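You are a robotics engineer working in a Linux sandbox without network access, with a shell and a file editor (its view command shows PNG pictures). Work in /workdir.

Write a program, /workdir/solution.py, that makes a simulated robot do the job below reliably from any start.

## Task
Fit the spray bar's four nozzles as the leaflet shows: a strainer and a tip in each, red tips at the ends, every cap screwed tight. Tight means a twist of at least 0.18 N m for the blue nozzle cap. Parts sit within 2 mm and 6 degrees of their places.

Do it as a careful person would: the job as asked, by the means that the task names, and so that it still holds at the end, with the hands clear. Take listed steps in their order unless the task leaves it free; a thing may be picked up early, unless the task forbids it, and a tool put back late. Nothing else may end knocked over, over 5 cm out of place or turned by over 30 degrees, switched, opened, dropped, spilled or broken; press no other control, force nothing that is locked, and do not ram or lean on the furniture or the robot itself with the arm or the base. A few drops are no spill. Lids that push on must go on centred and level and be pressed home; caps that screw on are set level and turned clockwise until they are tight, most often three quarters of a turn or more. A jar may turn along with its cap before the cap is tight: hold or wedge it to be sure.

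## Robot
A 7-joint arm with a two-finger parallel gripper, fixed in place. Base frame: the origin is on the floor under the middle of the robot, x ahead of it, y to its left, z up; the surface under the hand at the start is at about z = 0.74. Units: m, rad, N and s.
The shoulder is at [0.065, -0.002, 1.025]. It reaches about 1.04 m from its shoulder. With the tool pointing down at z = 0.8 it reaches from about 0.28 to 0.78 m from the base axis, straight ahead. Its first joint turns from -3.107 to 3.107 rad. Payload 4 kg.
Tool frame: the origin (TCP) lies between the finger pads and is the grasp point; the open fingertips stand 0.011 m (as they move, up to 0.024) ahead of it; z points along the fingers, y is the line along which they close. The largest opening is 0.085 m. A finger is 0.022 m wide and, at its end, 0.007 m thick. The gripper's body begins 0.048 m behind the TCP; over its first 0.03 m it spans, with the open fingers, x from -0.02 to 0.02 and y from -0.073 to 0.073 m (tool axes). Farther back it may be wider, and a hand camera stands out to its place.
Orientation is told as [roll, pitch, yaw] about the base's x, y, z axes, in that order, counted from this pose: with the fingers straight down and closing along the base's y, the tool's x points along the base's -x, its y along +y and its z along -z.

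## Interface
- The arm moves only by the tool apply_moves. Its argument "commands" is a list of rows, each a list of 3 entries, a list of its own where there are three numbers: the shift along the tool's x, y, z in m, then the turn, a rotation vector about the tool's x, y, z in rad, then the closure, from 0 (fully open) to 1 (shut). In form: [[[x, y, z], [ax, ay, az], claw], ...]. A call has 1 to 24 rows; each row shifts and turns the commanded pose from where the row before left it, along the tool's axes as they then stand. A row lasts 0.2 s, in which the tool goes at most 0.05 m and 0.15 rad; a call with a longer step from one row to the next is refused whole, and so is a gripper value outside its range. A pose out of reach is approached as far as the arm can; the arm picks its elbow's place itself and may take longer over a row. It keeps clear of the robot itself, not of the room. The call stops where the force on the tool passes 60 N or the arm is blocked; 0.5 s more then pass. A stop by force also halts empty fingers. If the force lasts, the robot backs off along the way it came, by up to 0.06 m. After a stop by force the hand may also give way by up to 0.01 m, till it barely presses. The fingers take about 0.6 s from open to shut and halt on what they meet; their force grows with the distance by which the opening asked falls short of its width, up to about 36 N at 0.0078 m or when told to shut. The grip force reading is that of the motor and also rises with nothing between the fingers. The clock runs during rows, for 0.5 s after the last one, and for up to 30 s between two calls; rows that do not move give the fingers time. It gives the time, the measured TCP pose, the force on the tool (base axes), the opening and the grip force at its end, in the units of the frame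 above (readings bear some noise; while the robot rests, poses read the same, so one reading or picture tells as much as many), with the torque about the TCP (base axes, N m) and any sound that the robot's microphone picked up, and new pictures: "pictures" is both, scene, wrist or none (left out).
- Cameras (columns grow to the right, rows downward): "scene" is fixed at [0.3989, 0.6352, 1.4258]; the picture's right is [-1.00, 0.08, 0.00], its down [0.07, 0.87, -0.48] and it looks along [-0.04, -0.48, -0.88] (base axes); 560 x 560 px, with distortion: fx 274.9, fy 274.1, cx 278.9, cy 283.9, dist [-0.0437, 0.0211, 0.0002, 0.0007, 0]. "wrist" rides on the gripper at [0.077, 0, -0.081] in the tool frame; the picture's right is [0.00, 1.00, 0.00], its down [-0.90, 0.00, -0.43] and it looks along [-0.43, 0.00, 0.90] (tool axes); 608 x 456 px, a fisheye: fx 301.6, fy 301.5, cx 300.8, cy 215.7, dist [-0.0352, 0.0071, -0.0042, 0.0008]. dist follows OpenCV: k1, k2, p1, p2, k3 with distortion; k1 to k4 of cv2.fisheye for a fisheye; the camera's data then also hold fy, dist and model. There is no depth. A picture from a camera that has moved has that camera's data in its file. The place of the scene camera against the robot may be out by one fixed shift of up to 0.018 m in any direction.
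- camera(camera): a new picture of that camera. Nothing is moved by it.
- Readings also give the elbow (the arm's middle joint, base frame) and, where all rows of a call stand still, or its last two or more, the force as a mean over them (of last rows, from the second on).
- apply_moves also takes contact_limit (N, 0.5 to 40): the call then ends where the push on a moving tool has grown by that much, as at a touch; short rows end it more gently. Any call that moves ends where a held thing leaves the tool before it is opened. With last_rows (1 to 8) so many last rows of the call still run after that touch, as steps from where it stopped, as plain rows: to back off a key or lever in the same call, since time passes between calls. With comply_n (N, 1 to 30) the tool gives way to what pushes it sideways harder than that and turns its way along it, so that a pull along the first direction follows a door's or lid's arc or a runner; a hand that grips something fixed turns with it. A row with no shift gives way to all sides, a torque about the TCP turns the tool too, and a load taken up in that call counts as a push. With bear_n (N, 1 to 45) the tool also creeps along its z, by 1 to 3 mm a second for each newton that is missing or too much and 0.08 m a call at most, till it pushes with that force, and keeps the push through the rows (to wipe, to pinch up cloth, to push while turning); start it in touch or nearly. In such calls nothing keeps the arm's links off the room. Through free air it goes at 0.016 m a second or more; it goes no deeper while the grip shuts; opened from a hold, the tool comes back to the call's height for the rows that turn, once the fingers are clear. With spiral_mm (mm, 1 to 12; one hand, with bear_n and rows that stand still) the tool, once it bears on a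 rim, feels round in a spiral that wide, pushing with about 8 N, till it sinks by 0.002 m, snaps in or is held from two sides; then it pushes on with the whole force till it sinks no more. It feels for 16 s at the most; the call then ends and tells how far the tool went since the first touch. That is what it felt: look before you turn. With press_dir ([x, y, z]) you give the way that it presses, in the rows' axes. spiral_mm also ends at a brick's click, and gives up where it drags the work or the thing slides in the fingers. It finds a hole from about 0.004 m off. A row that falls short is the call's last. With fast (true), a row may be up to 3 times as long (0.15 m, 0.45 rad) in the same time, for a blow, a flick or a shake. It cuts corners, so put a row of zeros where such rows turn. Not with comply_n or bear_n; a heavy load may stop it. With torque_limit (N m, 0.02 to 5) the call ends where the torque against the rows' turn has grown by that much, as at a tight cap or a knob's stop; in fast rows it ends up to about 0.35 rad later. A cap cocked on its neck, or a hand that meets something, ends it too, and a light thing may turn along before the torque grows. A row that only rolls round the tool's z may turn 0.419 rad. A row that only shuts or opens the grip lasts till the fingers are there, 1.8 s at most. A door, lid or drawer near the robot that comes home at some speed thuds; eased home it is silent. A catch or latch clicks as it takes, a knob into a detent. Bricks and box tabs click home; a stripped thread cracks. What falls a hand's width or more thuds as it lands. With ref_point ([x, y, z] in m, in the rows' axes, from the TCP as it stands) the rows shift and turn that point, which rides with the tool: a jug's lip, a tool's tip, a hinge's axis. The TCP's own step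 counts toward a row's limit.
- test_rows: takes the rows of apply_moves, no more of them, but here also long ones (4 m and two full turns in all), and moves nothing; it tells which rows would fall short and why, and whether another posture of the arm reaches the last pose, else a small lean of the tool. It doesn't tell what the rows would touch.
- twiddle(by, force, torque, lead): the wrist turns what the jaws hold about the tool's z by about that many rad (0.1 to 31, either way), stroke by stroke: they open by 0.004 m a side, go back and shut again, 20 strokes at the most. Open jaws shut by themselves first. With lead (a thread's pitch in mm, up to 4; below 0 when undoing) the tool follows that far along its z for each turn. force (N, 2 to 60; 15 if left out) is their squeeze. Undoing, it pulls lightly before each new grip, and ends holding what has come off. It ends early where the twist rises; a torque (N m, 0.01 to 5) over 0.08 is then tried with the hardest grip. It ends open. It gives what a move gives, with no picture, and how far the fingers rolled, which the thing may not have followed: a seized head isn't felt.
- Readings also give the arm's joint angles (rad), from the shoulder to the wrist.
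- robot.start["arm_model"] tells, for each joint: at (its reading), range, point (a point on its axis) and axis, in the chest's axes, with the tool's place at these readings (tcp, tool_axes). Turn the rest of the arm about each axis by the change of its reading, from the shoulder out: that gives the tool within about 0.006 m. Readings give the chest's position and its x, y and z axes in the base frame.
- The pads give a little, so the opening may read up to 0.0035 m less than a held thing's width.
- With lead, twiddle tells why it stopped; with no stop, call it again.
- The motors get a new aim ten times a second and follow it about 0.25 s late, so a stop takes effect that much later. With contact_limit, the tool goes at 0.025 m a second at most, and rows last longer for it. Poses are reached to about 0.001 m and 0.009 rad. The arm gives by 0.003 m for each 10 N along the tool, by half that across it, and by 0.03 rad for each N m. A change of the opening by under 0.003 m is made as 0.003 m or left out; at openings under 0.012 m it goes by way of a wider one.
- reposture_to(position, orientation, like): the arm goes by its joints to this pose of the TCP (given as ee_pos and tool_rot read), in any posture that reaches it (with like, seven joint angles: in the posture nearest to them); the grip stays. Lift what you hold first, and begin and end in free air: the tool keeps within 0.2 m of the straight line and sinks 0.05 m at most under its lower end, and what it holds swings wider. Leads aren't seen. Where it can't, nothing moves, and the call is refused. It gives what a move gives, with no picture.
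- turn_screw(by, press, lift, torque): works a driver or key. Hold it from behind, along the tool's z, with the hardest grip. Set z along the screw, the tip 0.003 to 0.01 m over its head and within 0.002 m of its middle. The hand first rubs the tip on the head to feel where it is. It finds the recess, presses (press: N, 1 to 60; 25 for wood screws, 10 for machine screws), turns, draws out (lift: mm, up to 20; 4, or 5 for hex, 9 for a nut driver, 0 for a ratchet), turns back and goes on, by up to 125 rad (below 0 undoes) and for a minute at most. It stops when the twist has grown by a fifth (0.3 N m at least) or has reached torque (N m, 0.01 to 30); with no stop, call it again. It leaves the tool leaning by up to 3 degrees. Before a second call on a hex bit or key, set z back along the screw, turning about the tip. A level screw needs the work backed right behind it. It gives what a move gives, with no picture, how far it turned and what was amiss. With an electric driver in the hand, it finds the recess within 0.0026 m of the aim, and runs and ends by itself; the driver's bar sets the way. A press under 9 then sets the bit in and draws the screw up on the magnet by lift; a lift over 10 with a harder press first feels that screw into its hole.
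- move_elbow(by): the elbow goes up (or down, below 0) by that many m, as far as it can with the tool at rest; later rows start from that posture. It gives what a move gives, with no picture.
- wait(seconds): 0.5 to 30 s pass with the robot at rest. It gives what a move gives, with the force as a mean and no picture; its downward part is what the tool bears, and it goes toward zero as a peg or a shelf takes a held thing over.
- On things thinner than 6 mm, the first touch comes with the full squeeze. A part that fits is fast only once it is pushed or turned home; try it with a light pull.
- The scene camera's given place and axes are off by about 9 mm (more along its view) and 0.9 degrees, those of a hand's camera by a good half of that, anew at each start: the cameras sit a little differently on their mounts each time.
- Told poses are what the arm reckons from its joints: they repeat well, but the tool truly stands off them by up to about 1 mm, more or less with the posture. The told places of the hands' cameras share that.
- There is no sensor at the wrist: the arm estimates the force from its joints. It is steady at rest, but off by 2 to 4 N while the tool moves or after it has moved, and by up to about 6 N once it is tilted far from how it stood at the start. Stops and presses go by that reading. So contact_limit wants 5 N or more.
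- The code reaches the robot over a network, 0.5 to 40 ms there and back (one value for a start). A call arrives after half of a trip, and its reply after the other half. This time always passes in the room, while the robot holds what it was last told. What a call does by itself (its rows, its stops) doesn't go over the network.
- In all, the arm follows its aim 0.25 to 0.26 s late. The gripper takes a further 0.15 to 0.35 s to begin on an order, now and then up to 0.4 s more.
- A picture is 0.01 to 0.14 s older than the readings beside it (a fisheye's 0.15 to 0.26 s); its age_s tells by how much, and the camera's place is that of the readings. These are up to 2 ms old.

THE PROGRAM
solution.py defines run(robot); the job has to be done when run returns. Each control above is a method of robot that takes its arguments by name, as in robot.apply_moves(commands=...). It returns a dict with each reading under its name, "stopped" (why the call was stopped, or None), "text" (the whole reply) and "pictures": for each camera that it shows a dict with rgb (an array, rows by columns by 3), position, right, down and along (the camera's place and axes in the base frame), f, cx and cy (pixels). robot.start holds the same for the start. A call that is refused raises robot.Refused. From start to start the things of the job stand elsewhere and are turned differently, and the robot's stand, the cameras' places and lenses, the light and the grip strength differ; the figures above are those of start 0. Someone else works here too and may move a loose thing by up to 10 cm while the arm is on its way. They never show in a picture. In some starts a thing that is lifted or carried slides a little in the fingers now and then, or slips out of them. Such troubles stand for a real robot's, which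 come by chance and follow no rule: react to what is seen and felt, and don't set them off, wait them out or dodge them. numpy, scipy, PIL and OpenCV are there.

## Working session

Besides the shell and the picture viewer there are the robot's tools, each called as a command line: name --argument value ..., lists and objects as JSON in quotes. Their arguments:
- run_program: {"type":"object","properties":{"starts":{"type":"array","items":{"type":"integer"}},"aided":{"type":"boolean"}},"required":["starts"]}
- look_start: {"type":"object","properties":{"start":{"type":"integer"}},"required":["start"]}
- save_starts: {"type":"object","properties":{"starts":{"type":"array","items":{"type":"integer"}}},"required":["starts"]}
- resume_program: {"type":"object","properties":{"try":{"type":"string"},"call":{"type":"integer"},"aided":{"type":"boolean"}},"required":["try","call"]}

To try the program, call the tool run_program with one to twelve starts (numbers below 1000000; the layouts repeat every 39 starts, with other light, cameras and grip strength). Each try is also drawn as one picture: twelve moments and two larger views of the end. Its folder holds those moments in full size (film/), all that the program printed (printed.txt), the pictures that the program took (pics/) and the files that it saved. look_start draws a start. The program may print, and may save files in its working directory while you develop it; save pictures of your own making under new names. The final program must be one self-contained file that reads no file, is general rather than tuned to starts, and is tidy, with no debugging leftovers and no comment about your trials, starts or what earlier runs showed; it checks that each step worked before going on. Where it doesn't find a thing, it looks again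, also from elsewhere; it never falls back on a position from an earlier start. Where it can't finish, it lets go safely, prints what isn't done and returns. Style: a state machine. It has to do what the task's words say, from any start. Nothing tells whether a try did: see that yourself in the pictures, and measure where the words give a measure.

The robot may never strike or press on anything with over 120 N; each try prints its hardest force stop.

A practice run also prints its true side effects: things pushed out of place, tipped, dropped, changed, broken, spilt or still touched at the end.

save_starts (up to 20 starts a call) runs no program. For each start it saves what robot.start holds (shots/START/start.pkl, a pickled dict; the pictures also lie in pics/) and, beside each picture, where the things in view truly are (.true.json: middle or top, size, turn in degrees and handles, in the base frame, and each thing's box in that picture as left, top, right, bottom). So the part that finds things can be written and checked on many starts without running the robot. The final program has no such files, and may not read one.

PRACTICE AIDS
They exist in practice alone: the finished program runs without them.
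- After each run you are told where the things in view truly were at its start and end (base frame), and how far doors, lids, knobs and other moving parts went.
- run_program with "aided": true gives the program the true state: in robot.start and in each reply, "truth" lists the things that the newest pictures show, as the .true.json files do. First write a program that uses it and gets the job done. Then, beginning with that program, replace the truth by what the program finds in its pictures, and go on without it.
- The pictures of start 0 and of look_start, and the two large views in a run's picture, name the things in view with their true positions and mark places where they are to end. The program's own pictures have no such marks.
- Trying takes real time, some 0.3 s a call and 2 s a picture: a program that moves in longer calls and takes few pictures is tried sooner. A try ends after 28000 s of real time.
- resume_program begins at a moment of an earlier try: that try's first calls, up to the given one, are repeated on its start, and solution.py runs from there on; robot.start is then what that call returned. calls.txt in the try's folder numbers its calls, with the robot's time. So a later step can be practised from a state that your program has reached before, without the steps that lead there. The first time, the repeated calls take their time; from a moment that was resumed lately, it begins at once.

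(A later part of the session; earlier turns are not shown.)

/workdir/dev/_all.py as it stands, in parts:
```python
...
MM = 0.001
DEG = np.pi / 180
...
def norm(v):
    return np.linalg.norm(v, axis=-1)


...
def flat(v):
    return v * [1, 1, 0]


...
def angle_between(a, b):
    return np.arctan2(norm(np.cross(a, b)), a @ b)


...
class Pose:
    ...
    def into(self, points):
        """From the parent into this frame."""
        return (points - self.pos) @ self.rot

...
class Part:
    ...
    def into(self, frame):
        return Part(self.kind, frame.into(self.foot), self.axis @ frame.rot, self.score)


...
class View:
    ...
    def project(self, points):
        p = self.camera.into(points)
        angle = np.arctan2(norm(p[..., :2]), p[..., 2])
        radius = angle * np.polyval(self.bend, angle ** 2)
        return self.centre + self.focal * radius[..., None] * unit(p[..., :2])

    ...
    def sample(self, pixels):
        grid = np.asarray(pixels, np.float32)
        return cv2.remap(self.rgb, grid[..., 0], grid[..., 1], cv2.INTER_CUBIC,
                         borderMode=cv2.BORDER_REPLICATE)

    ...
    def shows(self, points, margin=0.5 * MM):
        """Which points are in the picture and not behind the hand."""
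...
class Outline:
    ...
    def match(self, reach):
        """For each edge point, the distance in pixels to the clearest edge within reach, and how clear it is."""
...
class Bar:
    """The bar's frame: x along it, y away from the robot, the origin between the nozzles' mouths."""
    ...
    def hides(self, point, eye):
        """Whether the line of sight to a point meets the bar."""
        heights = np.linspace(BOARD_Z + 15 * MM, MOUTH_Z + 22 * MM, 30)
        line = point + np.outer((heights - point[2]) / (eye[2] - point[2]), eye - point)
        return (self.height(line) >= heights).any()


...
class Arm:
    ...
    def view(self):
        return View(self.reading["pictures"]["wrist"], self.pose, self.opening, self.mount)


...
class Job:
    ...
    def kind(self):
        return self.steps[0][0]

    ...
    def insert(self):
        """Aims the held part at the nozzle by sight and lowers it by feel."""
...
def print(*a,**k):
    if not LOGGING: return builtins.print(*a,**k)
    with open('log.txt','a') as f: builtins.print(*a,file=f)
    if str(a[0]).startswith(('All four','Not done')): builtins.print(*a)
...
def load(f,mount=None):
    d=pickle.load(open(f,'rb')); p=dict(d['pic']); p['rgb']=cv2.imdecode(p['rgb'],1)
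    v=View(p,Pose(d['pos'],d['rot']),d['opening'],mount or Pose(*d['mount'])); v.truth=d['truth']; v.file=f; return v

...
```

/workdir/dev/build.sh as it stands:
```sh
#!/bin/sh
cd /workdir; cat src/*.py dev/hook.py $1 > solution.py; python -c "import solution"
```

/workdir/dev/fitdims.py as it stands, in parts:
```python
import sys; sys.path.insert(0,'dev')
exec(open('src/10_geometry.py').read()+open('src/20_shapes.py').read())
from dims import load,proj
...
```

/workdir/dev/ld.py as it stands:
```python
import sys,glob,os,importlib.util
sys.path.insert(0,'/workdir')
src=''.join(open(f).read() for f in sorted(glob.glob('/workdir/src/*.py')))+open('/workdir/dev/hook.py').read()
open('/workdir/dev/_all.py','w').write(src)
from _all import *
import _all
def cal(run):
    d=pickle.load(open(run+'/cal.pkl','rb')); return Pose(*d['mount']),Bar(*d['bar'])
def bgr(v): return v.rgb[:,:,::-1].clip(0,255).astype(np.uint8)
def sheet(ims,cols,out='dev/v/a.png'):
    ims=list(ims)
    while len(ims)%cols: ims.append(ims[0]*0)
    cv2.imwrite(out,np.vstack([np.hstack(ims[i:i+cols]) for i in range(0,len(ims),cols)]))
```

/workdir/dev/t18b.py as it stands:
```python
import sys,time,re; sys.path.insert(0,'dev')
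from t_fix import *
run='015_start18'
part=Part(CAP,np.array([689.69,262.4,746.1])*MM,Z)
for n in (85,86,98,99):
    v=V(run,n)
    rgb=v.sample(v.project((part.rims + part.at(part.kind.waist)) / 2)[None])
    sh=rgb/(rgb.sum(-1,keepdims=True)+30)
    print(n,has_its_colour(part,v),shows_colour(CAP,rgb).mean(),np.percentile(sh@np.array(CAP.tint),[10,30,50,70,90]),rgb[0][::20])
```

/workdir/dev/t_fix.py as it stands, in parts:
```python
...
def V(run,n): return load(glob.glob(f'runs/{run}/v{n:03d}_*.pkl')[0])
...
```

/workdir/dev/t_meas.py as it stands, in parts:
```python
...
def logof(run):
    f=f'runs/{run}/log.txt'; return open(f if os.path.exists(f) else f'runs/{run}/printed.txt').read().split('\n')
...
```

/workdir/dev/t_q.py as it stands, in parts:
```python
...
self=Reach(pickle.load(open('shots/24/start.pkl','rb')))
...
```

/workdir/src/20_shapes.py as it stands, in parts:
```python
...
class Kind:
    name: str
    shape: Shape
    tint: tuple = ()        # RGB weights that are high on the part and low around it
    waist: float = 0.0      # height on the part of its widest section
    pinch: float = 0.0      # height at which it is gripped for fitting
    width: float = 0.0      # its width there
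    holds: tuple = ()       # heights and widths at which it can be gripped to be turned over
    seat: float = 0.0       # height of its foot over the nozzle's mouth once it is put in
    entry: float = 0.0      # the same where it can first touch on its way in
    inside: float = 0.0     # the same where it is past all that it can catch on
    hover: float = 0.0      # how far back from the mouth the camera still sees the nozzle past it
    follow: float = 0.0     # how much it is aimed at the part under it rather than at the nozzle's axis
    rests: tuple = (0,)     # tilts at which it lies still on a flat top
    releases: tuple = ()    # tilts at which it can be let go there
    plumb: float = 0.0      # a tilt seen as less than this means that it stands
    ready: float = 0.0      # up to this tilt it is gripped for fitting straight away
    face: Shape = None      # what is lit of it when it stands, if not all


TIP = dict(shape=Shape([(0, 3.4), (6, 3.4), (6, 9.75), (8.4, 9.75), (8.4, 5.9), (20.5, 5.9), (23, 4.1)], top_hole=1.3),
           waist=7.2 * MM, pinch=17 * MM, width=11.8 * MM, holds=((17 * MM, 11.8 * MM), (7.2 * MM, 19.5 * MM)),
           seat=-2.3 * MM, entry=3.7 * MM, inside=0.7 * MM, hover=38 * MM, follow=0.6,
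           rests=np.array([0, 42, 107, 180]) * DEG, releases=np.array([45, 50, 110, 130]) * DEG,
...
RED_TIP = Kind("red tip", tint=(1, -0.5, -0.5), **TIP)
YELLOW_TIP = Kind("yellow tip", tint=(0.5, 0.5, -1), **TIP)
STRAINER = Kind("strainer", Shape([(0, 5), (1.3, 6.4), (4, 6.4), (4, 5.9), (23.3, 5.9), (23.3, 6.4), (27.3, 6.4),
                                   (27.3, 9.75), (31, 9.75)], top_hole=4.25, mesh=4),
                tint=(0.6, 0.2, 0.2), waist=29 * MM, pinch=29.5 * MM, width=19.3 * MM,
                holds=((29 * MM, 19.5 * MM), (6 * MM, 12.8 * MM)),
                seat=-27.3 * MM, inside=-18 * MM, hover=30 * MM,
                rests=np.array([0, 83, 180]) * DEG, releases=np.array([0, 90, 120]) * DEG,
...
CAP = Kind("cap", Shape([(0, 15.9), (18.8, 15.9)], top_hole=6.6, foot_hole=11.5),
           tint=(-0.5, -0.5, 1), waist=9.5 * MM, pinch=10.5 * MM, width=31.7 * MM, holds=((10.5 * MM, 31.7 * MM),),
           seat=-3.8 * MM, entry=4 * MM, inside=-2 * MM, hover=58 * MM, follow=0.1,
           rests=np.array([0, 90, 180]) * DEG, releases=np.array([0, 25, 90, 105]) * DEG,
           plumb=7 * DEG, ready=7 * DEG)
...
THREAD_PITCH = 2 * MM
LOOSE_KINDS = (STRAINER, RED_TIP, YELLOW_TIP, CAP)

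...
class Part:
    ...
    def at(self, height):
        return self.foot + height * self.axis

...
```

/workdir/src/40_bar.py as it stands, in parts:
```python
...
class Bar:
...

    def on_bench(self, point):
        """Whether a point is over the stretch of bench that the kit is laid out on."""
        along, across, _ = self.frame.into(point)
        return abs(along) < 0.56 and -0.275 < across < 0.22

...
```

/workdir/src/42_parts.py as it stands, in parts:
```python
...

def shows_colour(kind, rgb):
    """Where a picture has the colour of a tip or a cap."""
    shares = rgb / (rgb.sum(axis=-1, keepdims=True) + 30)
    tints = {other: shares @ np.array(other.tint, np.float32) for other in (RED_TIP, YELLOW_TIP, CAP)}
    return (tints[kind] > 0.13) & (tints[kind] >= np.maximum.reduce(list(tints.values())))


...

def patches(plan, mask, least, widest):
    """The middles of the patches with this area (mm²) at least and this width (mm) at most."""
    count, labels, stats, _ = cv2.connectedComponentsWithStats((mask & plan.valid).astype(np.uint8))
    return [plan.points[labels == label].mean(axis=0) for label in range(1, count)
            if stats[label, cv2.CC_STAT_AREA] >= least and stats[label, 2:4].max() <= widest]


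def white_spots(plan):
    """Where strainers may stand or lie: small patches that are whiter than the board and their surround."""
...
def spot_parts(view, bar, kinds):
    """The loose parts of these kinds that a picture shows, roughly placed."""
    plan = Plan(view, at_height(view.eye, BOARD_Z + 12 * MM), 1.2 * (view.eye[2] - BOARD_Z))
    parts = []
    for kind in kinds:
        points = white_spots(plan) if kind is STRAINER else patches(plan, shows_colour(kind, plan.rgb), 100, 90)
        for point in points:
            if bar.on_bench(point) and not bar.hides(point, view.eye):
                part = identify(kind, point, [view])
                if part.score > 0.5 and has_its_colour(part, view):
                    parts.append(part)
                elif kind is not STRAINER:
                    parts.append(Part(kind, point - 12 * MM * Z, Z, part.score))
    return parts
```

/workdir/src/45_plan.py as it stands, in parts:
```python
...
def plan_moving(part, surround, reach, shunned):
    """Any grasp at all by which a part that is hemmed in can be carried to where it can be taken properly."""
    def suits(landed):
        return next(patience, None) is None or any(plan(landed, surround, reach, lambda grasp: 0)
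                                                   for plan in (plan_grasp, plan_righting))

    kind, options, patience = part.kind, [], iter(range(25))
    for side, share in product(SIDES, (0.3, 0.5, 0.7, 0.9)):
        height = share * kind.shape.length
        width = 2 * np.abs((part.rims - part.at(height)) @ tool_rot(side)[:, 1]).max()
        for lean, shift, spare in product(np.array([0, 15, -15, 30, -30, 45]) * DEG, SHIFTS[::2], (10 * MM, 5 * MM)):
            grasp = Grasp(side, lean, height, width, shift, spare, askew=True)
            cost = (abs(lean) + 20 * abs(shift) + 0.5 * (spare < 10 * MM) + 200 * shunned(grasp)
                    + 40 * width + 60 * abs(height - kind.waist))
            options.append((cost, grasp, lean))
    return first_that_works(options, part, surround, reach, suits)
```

```bash
cd /workdir; python - <<'E'
import re
p='src/42_parts.py'; s=open(p).read()
old=s[s.index('def shows_colour'):s.index('def patches')]
new='''def tint_of(kind, rgb):
    return rgb @ np.array(kind.tint, np.float32) / (rgb.sum(axis=-1) + 30)


def shows_colour(kind, rgb, view):
    """Which colours from a picture are that of a tip or a cap, allowing for the picture's cast."""
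    least = max(np.percentile(tint_of(kind, view.rgb[::4, ::4]), 90) + 0.045, kind.vivid)
    return tint_of(kind, rgb) >= np.max([tint_of(other, rgb) for other in COLOURED_KINDS], axis=0).clip(min=least)


def has_its_colour(part, view):
    rgb = view.sample(view.project((part.rims + part.at(part.kind.waist)) / 2)[None])
    if part.kind is STRAINER:
        return all(shows_colour(kind, rgb, view).mean() < 0.3 for kind in COLOURED_KINDS)
    return shows_colour(part.kind, rgb, view).mean() > 0.3


'''
s=s.replace(old,new)
s=s.replace('''        points = white_spots(plan) if kind is STRAINER else patches(plan, shows_colour(kind, plan.rgb), 100, 90)
''','''        points = white_spots(plan) if kind is STRAINER else patches(plan, shows_colour(kind, plan.rgb, view), 100, 90)
''')
open(p,'w').write(s)
p='src/20_shapes.py'; s=open(p).read()
s=s.replace('''    waist: float = 0.0      # height''','''    vivid: float = 0.0      # the least that they give on the part
    waist: float = 0.0      # height''')
s=s.replace('''           waist=7.2 * MM, pinch=17 * MM, width=11.8 * MM, holds=((17 * MM, 11.8 * MM), (7.2 * MM, 19.5 * MM)),
''','''           vivid=0.13, waist=7.2 * MM, pinch=17 * MM, width=11.8 * MM,
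           holds=((17 * MM, 11.8 * MM), (7.2 * MM, 19.5 * MM)),
''')
s=s.replace('''           tint=(-0.5, -0.5, 1), waist=9.5 * MM, pinch=10.5 * MM, width=31.7 * MM, holds=((10.5 * MM, 31.7 * MM),),
''','''           tint=(-0.5, -0.5, 1), vivid=0.08, waist=9.5 * MM, pinch=10.5 * MM, width=31.7 * MM,
           holds=((10.5 * MM, 31.7 * MM),),
''')
s=s.replace('''LOOSE_KINDS = (STRAINER, RED_TIP, YELLOW_TIP, CAP)''','''COLOURED_KINDS = (RED_TIP, YELLOW_TIP, CAP)
LOOSE_KINDS = (STRAINER, *COLOURED_KINDS)''')
open(p,'w').write(s)
E
cat > dev/t_spot.py <<'E'
import sys,time,re; sys.path.insert(0,'dev')
from t_fix import *
from t_meas import logof,K
from multiprocessing import Pool
def one(run):
    L=logof(run); out=[]
    m=re.match(r'   bar \[(.*?)\] (\S+)',[l for l in L if l.startswith('   bar')][0]); bar=Bar(np.array(m.group(1).split(),float)*MM,float(m.group(2))*DEG)
    n=0;false=[];miss=[]
    for f in sorted(glob.glob(f'runs/{run}/v*_survey.pkl')+glob.glob(f'runs/{run}/v*_inspect.pkl')+glob.glob(f'runs/{run}/v*_search.pkl')):
        v=load(f); t=v.truth; t=(t['things'] if isinstance(t,dict) else t) or []
        caps=[np.array(x['centre']) for x in t if 'cap' in x['name'] and x['centre'][2]<.79]
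        P=spot_parts(v,bar,[CAP]); n+=len(P)
        false+=[(f[-16:-4],(p.middle*1000).round().tolist(),round(p.score,2)) for p in P if not any(norm(flat(p.middle-c))<.02 for c in caps)]
        miss+=[(f[-16:-4],) for c in caps if angle_between(v.eye-c,Z)<35*DEG and v.shows(Part(CAP,c-9.4*MM*Z,Z).rims).all() and not bar.hides(c,v.eye) and not any(norm(flat(p.middle-c))<.008 and p.score>.5 for p in P)]
    return run,n,false,miss
if __name__=='__main__':
    runs=[r.split('/')[1] for r in sorted(glob.glob('runs/'+sys.argv[1]))]
    for r in Pool(8).map(one,runs): print(r[0],r[1],'false',len(r[2]),r[2][:3],'miss',r[3])
E
time python dev/t_spot.py '01[45]_start*'
```

```text
014_start0 63 false 31 [('/v010_survey', [801.0, 318.0, 755.0], np.float64(0.3)), ('/v010_survey', [777.0, 341.0, 755.0], np.float64(0.23)), ('/v010_survey', [753.0, 363.0, 755.0], np.float64(0.23))] miss []
014_start10 55 false 4 [('v033_inspect', [520.0, 606.0, 755.0], np.float64(0.21)), ('v033_inspect', [496.0, 631.0, 755.0], np.float64(0.21)), ('v033_inspect', [472.0, 656.0, 755.0], np.float64(0.22))] miss []
014_start14 46 false 4 [('/v010_survey', [759.0, 348.0, 755.0], np.float64(0.26)), ('v078_inspect', [739.0, 342.0, 755.0], np.float64(0.25)), ('v078_inspect', [714.0, 368.0, 755.0], np.float64(0.24))] miss []
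014_start17 84 false 16 [('/v011_survey', [750.0, 430.0, 755.0], np.float64(0.29)), ('/v011_survey', [726.0, 453.0, 755.0], np.float64(0.23)), ('/v011_survey', [677.0, 497.0, 755.0], np.float64(0.28))] miss []
014_start24 85 false 25 [('/v010_survey', [679.0, 359.0, 755.0], np.float64(0.3)), ('/v010_survey', [656.0, 383.0, 755.0], np.float64(0.29)), ('/v010_survey', [633.0, 406.0, 755.0], np.float64(0.24))] miss []
014_start36 79 false 1 [('v019_inspect', [-101.0, 628.0, 755.0], np.float64(0.37))] miss []
014_start38 101 false 17 [('/v010_survey', [701.0, 330.0, 755.0], np.float64(0.29)), ('v047_inspect', [655.0, 414.0, 755.0], np.float64(0.31)), ('v055_inspect', [705.0, 313.0, 755.0], np.float64(0.3))] miss []
014_start4 49 false 7 [('v079_inspect', [710.0, 407.0, 755.0], np.float64(0.2)), ('v079_inspect', [684.0, 432.0, 755.0], np.float64(0.23)), ('v086_inspect', [720.0, 390.0, 755.0], np.float64(0.22))] miss []
014_start6 44 false 0 [] miss []
014_start7 128 false 34 [('/v010_survey', [665.0, 452.0, 755.0], np.float64(0.25)), ('/v010_survey', [641.0, 476.0, 755.0], np.float64(0.25)), ('/v010_survey', [618.0, 499.0, 755.0], np.float64(0.32))] miss []
014_start8 49 false 8 [('v033_inspect', [-58.0, 516.0, 755.0], np.float64(0.47)), ('v038_inspect', [507.0, 625.0, 755.0], np.float64(0.23)), ('v078_inspect', [664.0, 455.0, 755.0], np.float64(0.19))] miss []
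014_start9 90 false 7 [('/v011_survey', [755.0, 419.0, 755.0], np.float64(0.3)), ('v039_inspect', [782.0, 333.0, 755.0], np.float64(0.27)), ('v039_inspect', [724.0, 425.0, 755.0], np.float64(0.22))] miss []
015_start10 51 false 7 [('v031_inspect', [520.0, 606.0, 755.0], np.float64(0.2)), ('v031_inspect', [496.0, 630.0, 755.0], np.float64(0.21)), ('v031_inspect', [472.0, 655.0, 755.0], np.float64(0.19))] miss []
015_start11 55 false 2 [('v033_inspect', [-18.0, 478.0, 755.0], np.float64(0.33)), ('v059_inspect', [604.0, 200.0, 755.0], np.float64(0.45))] miss []
015_start12 39 false 5 [('v031_inspect', [613.0, 469.0, 755.0], np.float64(0.27)), ('v032_inspect', [612.0, 461.0, 755.0], np.float64(0.21)), ('v032_inspect', [587.0, 486.0, 755.0], np.float64(0.3))] miss []
015_start15 39 false 0 [] miss []
015_start16 36 false 2 [('/v010_survey', [763.0, 430.0, 755.0], np.float64(0.26)), ('v075_inspect', [748.0, 417.0, 755.0], np.float64(0.26))] miss []
015_start18 75 false 0 [] miss []
015_start19 50 false 0 [] miss []
015_start20 44 false 4 [('v079_inspect', [666.0, 526.0, 755.0], np.float64(0.24)), ('v079_inspect', [643.0, 553.0, 755.0], np.float64(0.24)), ('v079_inspect', [618.0, 580.0, 755.0], np.float64(0.27))] miss []
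015_start21 45 false 3 [('v069_inspect', [705.0, 474.0, 755.0], np.float64(0.32)), ('v069_inspect', [684.0, 502.0, 755.0], np.float64(0.25)), ('v070_inspect', [694.0, 492.0, 755.0], np.float64(0.25))] miss []
015_start22 60 false 4 [('v015_inspect', [633.0, 225.0, 755.0], np.float64(0.36)), ('v033_inspect', [-19.0, 479.0, 755.0], np.float64(0.38)), ('v097_inspect', [664.0, 431.0, 755.0], np.float64(0.24))] miss []
015_start23 51 false 0 [] miss []
015_start7 68 false 17 [('/v010_survey', [687.0, 428.0, 755.0], np.float64(0.49)), ('/v010_survey', [663.0, 451.0, 755.0], np.float64(0.25)), ('/v010_survey', [639.0, 474.0, 755.0], np.float64(0.25))] miss []
real	1m46.480s
user	3m24.849s
sys	0m5.374s
```

```bash
cd /workdir; python - <<'E'
p='src/42_parts.py'; s=open(p).read()
s=s.replace('''                elif kind is not STRAINER:
''','''                elif kind is not STRAINER and bar.on_bench(point, depth=0.12):
''')
s=s.replace('''    """The loose parts of these kinds that a picture shows, roughly placed."""''','''    """The loose parts of these kinds that a picture shows, roughly placed. A mere patch of the
    right colour counts too, but not as far back as the leaflet, which has coloured drawings."""''')
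open(p,'w').write(s)
p='src/40_bar.py'; s=open(p).read()
s=s.replace('''    def on_bench(self, point):
        """Whether a point is over the stretch of bench that the kit is laid out on."""
        along, across, _ = self.frame.into(point)
        return abs(along) < 0.56 and -0.275 < across < 0.22''','''    def on_bench(self, point, depth=0.22):
        """Whether a point is over the stretch of bench that the kit is laid out on, up to `depth` behind the bar."""
        along, across, _ = self.frame.into(point)
        return abs(along) < 0.56 and -0.275 < across < depth''')
open(p,'w').write(s)
p='src/45_plan.py'; s=open(p).read()
s=s.replace('''    """Any grasp at all by which a part that is hemmed in can be carried to where it can be taken properly."""
    def suits(landed):
        return next(patience, None) is None or any(plan(landed, surround, reach, lambda grasp: 0)
                                                   for plan in (plan_grasp, plan_righting))

    kind, options, patience = part.kind, [], iter(range(25))
''','''    """Any grasp at all by which a part that is hemmed in can be carried to where it can be taken
    properly, or, if no such landing is soon found, just into the open."""
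    def suits(landed):
        weighed.append(landed)
        return len(weighed) > 25 or any(plan(landed, surround, reach, lambda grasp: 0)
                                        for plan in (plan_grasp, plan_righting))

    kind, options, weighed = part.kind, [], []
''')
open(p,'w').write(s)
E
grep -n -B22 -A30 "does not go in" runs/015_start23/log.txt | cut -c1-230; grep -n -B3 -A12 "ASKEW" runs/015_start10/log.txt | cut -c1-230 | head -80
```

```text
193-== 504s c329 v72 cap0 tighten
194-   twiddle ['clock: 600.1', 'ee_pos: [0.3829, 0.4382, 0.8447]', 'mean force: [-0.44, -1.36, 0.51]', 'fingers rolled: 2.496', 'strokes: 3', 'stopped: the twist at the wrist rose to the torque asked for']
195-   twiddle ['clock: 612.4', 'ee_pos: [0.3828, 0.4385, 0.8449]', 'mean force: [0.25, -2.47, 0.09]', 'fingers rolled: 0.017', 'strokes: 2', 'stopped: the twist at the wrist rose to the torque asked for']
196-   tight cap foot [382.8  438.68 815.79] tilt 0.0 az 171 sc 0.80 [true-est [ 0.2  -0.68  0.81] T0] [ -0.06   0.02 -10.48]
197-== 615s c337 v73 cap0 next_step
198-== 615s c337 v73 cap1 search
199-== 615s c337 v73 cap1 inspect
200-   measured cap foot [719.11 165.49 746.04] tilt 0.0 az -180 sc 0.91 [true-est [-0.11 -0.49 -0.44] T0]
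201-   grasp twist 2 lean 12 h 10.5 shift 1.7 spare 14 room 25.0 w 31.7  land None
202-== 625s c343 v75 cap1 pick
203-   hover cap foot [719.2  165.23 746.03] tilt 0.0 az -1 sc 0.87 [true-est [-0.2  -0.23 -0.43] T0] [ 0.09 -0.26 -0.01]
204-   gripped cap foot [-4.57 -0.18 29.36] tilt 168.1 az 1 sc 0.87 0.0304 40.1
205-== 641s c353 v76 cap1 gauge
206-   held v77 [-0.18  0.07  0.01] 0.84 free [-1.19  0.04  1.35] [-0.38  0.01] 0.89 ('true', array([-0.11,  0.  , -0.71]), 0)
207-== 642s c354 v77 cap1 insert
208-   carried 0.042 0.055 [0.73, 0.59, -0.068, 1.916, 0.127, 0.429, -0.197]
209-   held v78 [-0.01  0.06  0.01] 0.56 free [-1.71  0.11  2.15] [-3.65 -0.7 ] 0.72 ('true', array([ 0.62, -0.42, -0.38]), 0)
210-   slide [-0.71 -0.    0.73] 3.4091295167233606 0.7243836782010002 0.9038099478929742
211-   target yellow tip foot [446.26 374.94 823.96] tilt 0.0 az -73 sc 0.92 [true-est [-0.26  0.06 -0.46] T0] [-0.11 -0.09 20.7 ]
212-   aimed [0.12 0.35 7.23]
213-   lowered [ 0.32  0.45 -0.27] stopped in row 7: the force on the tool changed by as much as was asked; the commanded pose now lies on the row's line, as far along as the tool got [-0.3, -1.4, 0.4]
214-   spiralled [-1.63 -1.4  -0.35] None [1.5, 1.8, 8.0]
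215:The cap does not go in and is taken anew.
216-== 676s c366 v78 cap1 set_down
217-   landed [ 0.2  0.3 -0.1] stopped in row 13: the force on the tool changed b
218-== 691s c371 v78 cap1 inspect
219-   measured cap foot [719.44 165.5  746.2 ] tilt 0.0 az -0 sc 0.91 [true-est [ 0.56 -0.5  -0.6 ] T0]
220-   grasp twist 2 lean 12 h 10.5 shift 1.7 spare 14 room 25.0 w 31.7  land None
221-== 699s c377 v80 cap1 pick
222-   hover cap foot [719.39 165.56 746.2 ] tilt 0.0 az -3 sc 0.86 [true-est [ 0.61 -0.56 -0.6 ] T0] [-0.05  0.06 -0.01]
223-   gripped cap foot [-3.31 -0.14 29.77] tilt 168.0 az -1 sc 0.86 0.0304 40.0
224-== 714s c387 v81 cap1 gauge
225-   held v82 [0.15 0.08 0.01] 0.80 free [-1.08  0.1   1.62] [-0.25 -0.44] 0.89 ('true', array([ 0.49,  0.64, -0.31]), 0)
226-== 715s c388 v82 cap1 insert
227-   carried 0.042 0.055 [0.745, 0.586, -0.047, 1.925, 0.099, 0.421, -0.168]
228-   held v83 [0.08 0.02 0.01] 0.58 free [-1.58  0.07  2.02] [-2.88 -0.36] 0.73 ('true', array([ 0.31, -0.18,  0.2 ]), 0)
229-   slide [-0.48 -0.    0.47] 2.6377163371336843 0.7255195924559058 0.8862689732888671
230-   target yellow tip foot [446.37 375.85 823.96] tilt 0.0 az -22 sc 0.92 [true-est [ 0.63  0.15 -0.46] T0] [-0.    0.81 20.7 ]
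231-   aimed [-0.08 -0.05  7.06]
232-   lowered [-0.78  0.25  0.06] stopped in row 8: the force on the tool changed by as much as was asked; the commanded pose now lies on the row's line, as far along as the tool got [-0.4, -1.3, -1.1]
233-   spiralled [-0.43 -1.05 -3.74] stopped in row 3: it sank and bears again, or is held from two sides; the commanded pose is now the measured one [-0.4, -0.3, -2.5]
234-== 743s c401 v83 cap1 check
235-   seated cap foot [446.26 374.94 822.46] tilt 0.0 az 39 sc 0.75 [true-est [-0.26  0.06  0.14] T0] [-0.11 -0.13 -3.81] bare 0.4044858919325947
236-== 744s c403 v84 cap1 tighten
237-   twiddle ['clock: 844.0', 'ee_pos: [0.4462, 0.3753, 0.8452]', 'mean force: [-0.96, 0.24, -1.19]', 'fingers rolled: 2.496', 'strokes: 3', 'stopped: the twist at the wrist rose to the torque asked for']
238-   twiddle ['clock: 856.3', 'ee_pos: [0.4463, 0.3754, 0.8454]', 'mean force: [0.35, -1.34, 0.12]', 'fingers rolled: 0.017', 'strokes: 2', 'stopped: the twist at the wrist rose to the torque asked for']
239-   tight cap foot [446.31 375.1  815.87] tilt 0.0 az 3 sc 0.76 [true-est [-0.31 -0.1   0.73] T0] [ -0.06   0.03 -10.39]
240-== 859s c413 v85 cap1 next_step
241-== 859s c413 v85 cap2 search
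242-== 859s c413 v85 cap2 inspect
243-   measured cap foot [672.49 264.51 746.04] tilt 0.0 az -0 sc 0.93 [true-est [ 0.51 -0.51 -0.44] T0]
244-   grasp twist -6 lean 0 h 10.5 shift 0.0 spare 14 room 21.1 w 31.7  land None
245-== 870s c419 v87 cap2 pick
78-== 252s c159 v37 strainer3 search
79-== 252s c159 v37 strainer3 inspect
80-   measured strainer foot [165.07 457.06 753.6 ] tilt 83.0 az -125 sc 0.62 [true-est [-0.32  0.6  -1.48] T83]
81:   grasp twist -11 lean 0 h 27.9 shift 0.0 spare 10 room 25.0 w 19.9 ASKEW land strainer foot [305.01 414.83 752.9 ] tilt 83.0 az -43 sc 0.62
82-== 263s c165 v39 strainer3 pick
83-   hover strainer foot [165.21 457.31 754.19] tilt 84.2 az -124 sc 0.46 [true-est [-0.51  0.43 -1.76] T83] [0.19 0.17 0.28]
84-   gripped strainer foot [27.6   2.12 22.72] tilt 95.8 az -176 sc 0.46 0.0196 33.1
85-== 279s c175 v40 strainer3 set_down
86-   carried 0.042 -inf [0.635, 0.744, -0.548, 1.7, 0.497, 0.838, 1.072]
87-   landed [-0.17 -0.06  0.82] stopped in row 13: the force on the tool changed b
88-== 288s c179 v40 strainer3 inspect
89-   measured strainer foot [305.37 416.01 753.1 ] tilt 83.0 az -40 sc 0.77 [true-est [ 0.87 -0.09 -0.99] T83]
90-   grasp twist -92 lean -25 h 29.0 shift 0.0 spare 8 room 3.8 w 19.5  land strainer foot [317.13 396.09 746.55] tilt 0.0 az -116 sc 0.77
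91-== 300s c185 v42 strainer3 pick
92-   hover strainer foot [305.13 415.38 753.65] tilt 84.1 az -39 sc 0.78 [true-est [ 0.9   0.34 -1.25] T83] [-0.03 -0.43  0.25]
93-   gripped strainer foot [-25.11   0.46  35.61] tilt 120.8 az -1 sc 0.78 0.0192 32.5
--
97-== 325s c199 v43 strainer3 search
98-== 328s c202 v44 strainer3 inspect
99-   measured strainer foot [358.02 473.97 753.34] tilt 83.0 az 176 sc 0.68 [true-est [ 0.33 -0.06 -1.23] T84]
100:   grasp twist 96 lean 0 h 21.7 shift -6.5 spare 10 room 5.4 w 29.2 ASKEW land strainer foot [391.35 502.35 752.9 ] tilt 83.0 az 124 sc 0.68
101-== 338s c208 v46 strainer3 pick
102-   hover strainer foot [358.11 473.99 753.82] tilt 83.9 az 176 sc 0.76 [true-est [ 0.28  0.05 -1.45] T84] [ 0.05 -0.11  0.22]
103-   gripped strainer foot [-12.74  10.24  22.62] tilt 96.2 az -26 sc 0.76 0.0132 33.0
104-== 356s c217 v47 strainer3 set_down
105-   landed [ 0.55 -0.51  1.77] stopped in row 13: the force on the tool changed b
106-== 371s c222 v47 strainer3 inspect
107-   measured strainer foot [380.55 497.86 753.05] tilt 83.0 az 100 sc 0.72 [true-est [ 0.17  1.   -0.94] T83]
108:   grasp twist 51 lean 0 h 27.9 shift 0.0 spare 10 room 22.8 w 19.9 ASKEW land strainer foot [395.08 499.43 752.9 ] tilt 83.0 az 118 sc 0.72
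109-== 381s c228 v49 strainer3 pick
110-   hover strainer foot [380.78 497.88 753.59] tilt 84.1 az 100 sc 0.78 [true-est [-0.07  0.94 -1.19] T83] [0.24 0.06 0.25]
111-   gripped strainer foot [-27.33  -2.75  22.7 ] tilt 95.7 az 5 sc 0.78 0.0196 33.2
112-== 398s c237 v50 strainer3 set_down
113-   carried 0.042 -inf [0.808, 0.983, -0.468, 1.122, 0.428, 1.124, 0.869]
114-   landed [ 0.77 -0.06  0.22] stopped in row 14: the force on the tool changed b
115-== 406s c241 v50 strainer3 inspect
116-   measured strainer foot [395.83 499.46 752.57] tilt 83.0 az 117 sc 0.73 [true-est [ 0.1   0.8  -0.46] T83]
117-   grasp twist 64 lean -20 h 29.0 shift 0.0 spare 14 room 21.1 w 19.5  land strainer foot [388.9  513.2  746.55] tilt 0.0 az -44 sc 0.73
118-== 417s c247 v52 strainer3 pick
119-   hover strainer foot [396.32 498.96 753.37] tilt 84.6 az 117 sc 0.85 [true-est [-0.4   1.25 -0.83] T83] [ 0.5  -0.45  0.37]
120-   gripped strainer foot [-26.37   0.11  31.43] tilt 115.2 az -0 sc 0.85 0.0196 33.1
```

```bash
cd /workdir; dev/build.sh && python dev/t18b.py 2>&1 | head -3; python - <<'E'
import sys; sys.path.insert(0,'dev')
from t_fix import *
part=Part(CAP,np.array([689.69,262.4,746.1])*MM,Z)
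print([has_its_colour(part,V('015_start18',n)) for n in (85,86,98,99)])
E
```

```text
Traceback (most recent call last):
  File "/workdir/dev/t18b.py", line 9, in <module>
    print(n,has_its_colour(part,v),shows_colour(CAP,rgb).mean(),np.percentile(sh@np.array(CAP.tint),[10,30,50,70,90]),rgb[0][::20])
[np.True_, np.True_, np.True_, np.True_]
```

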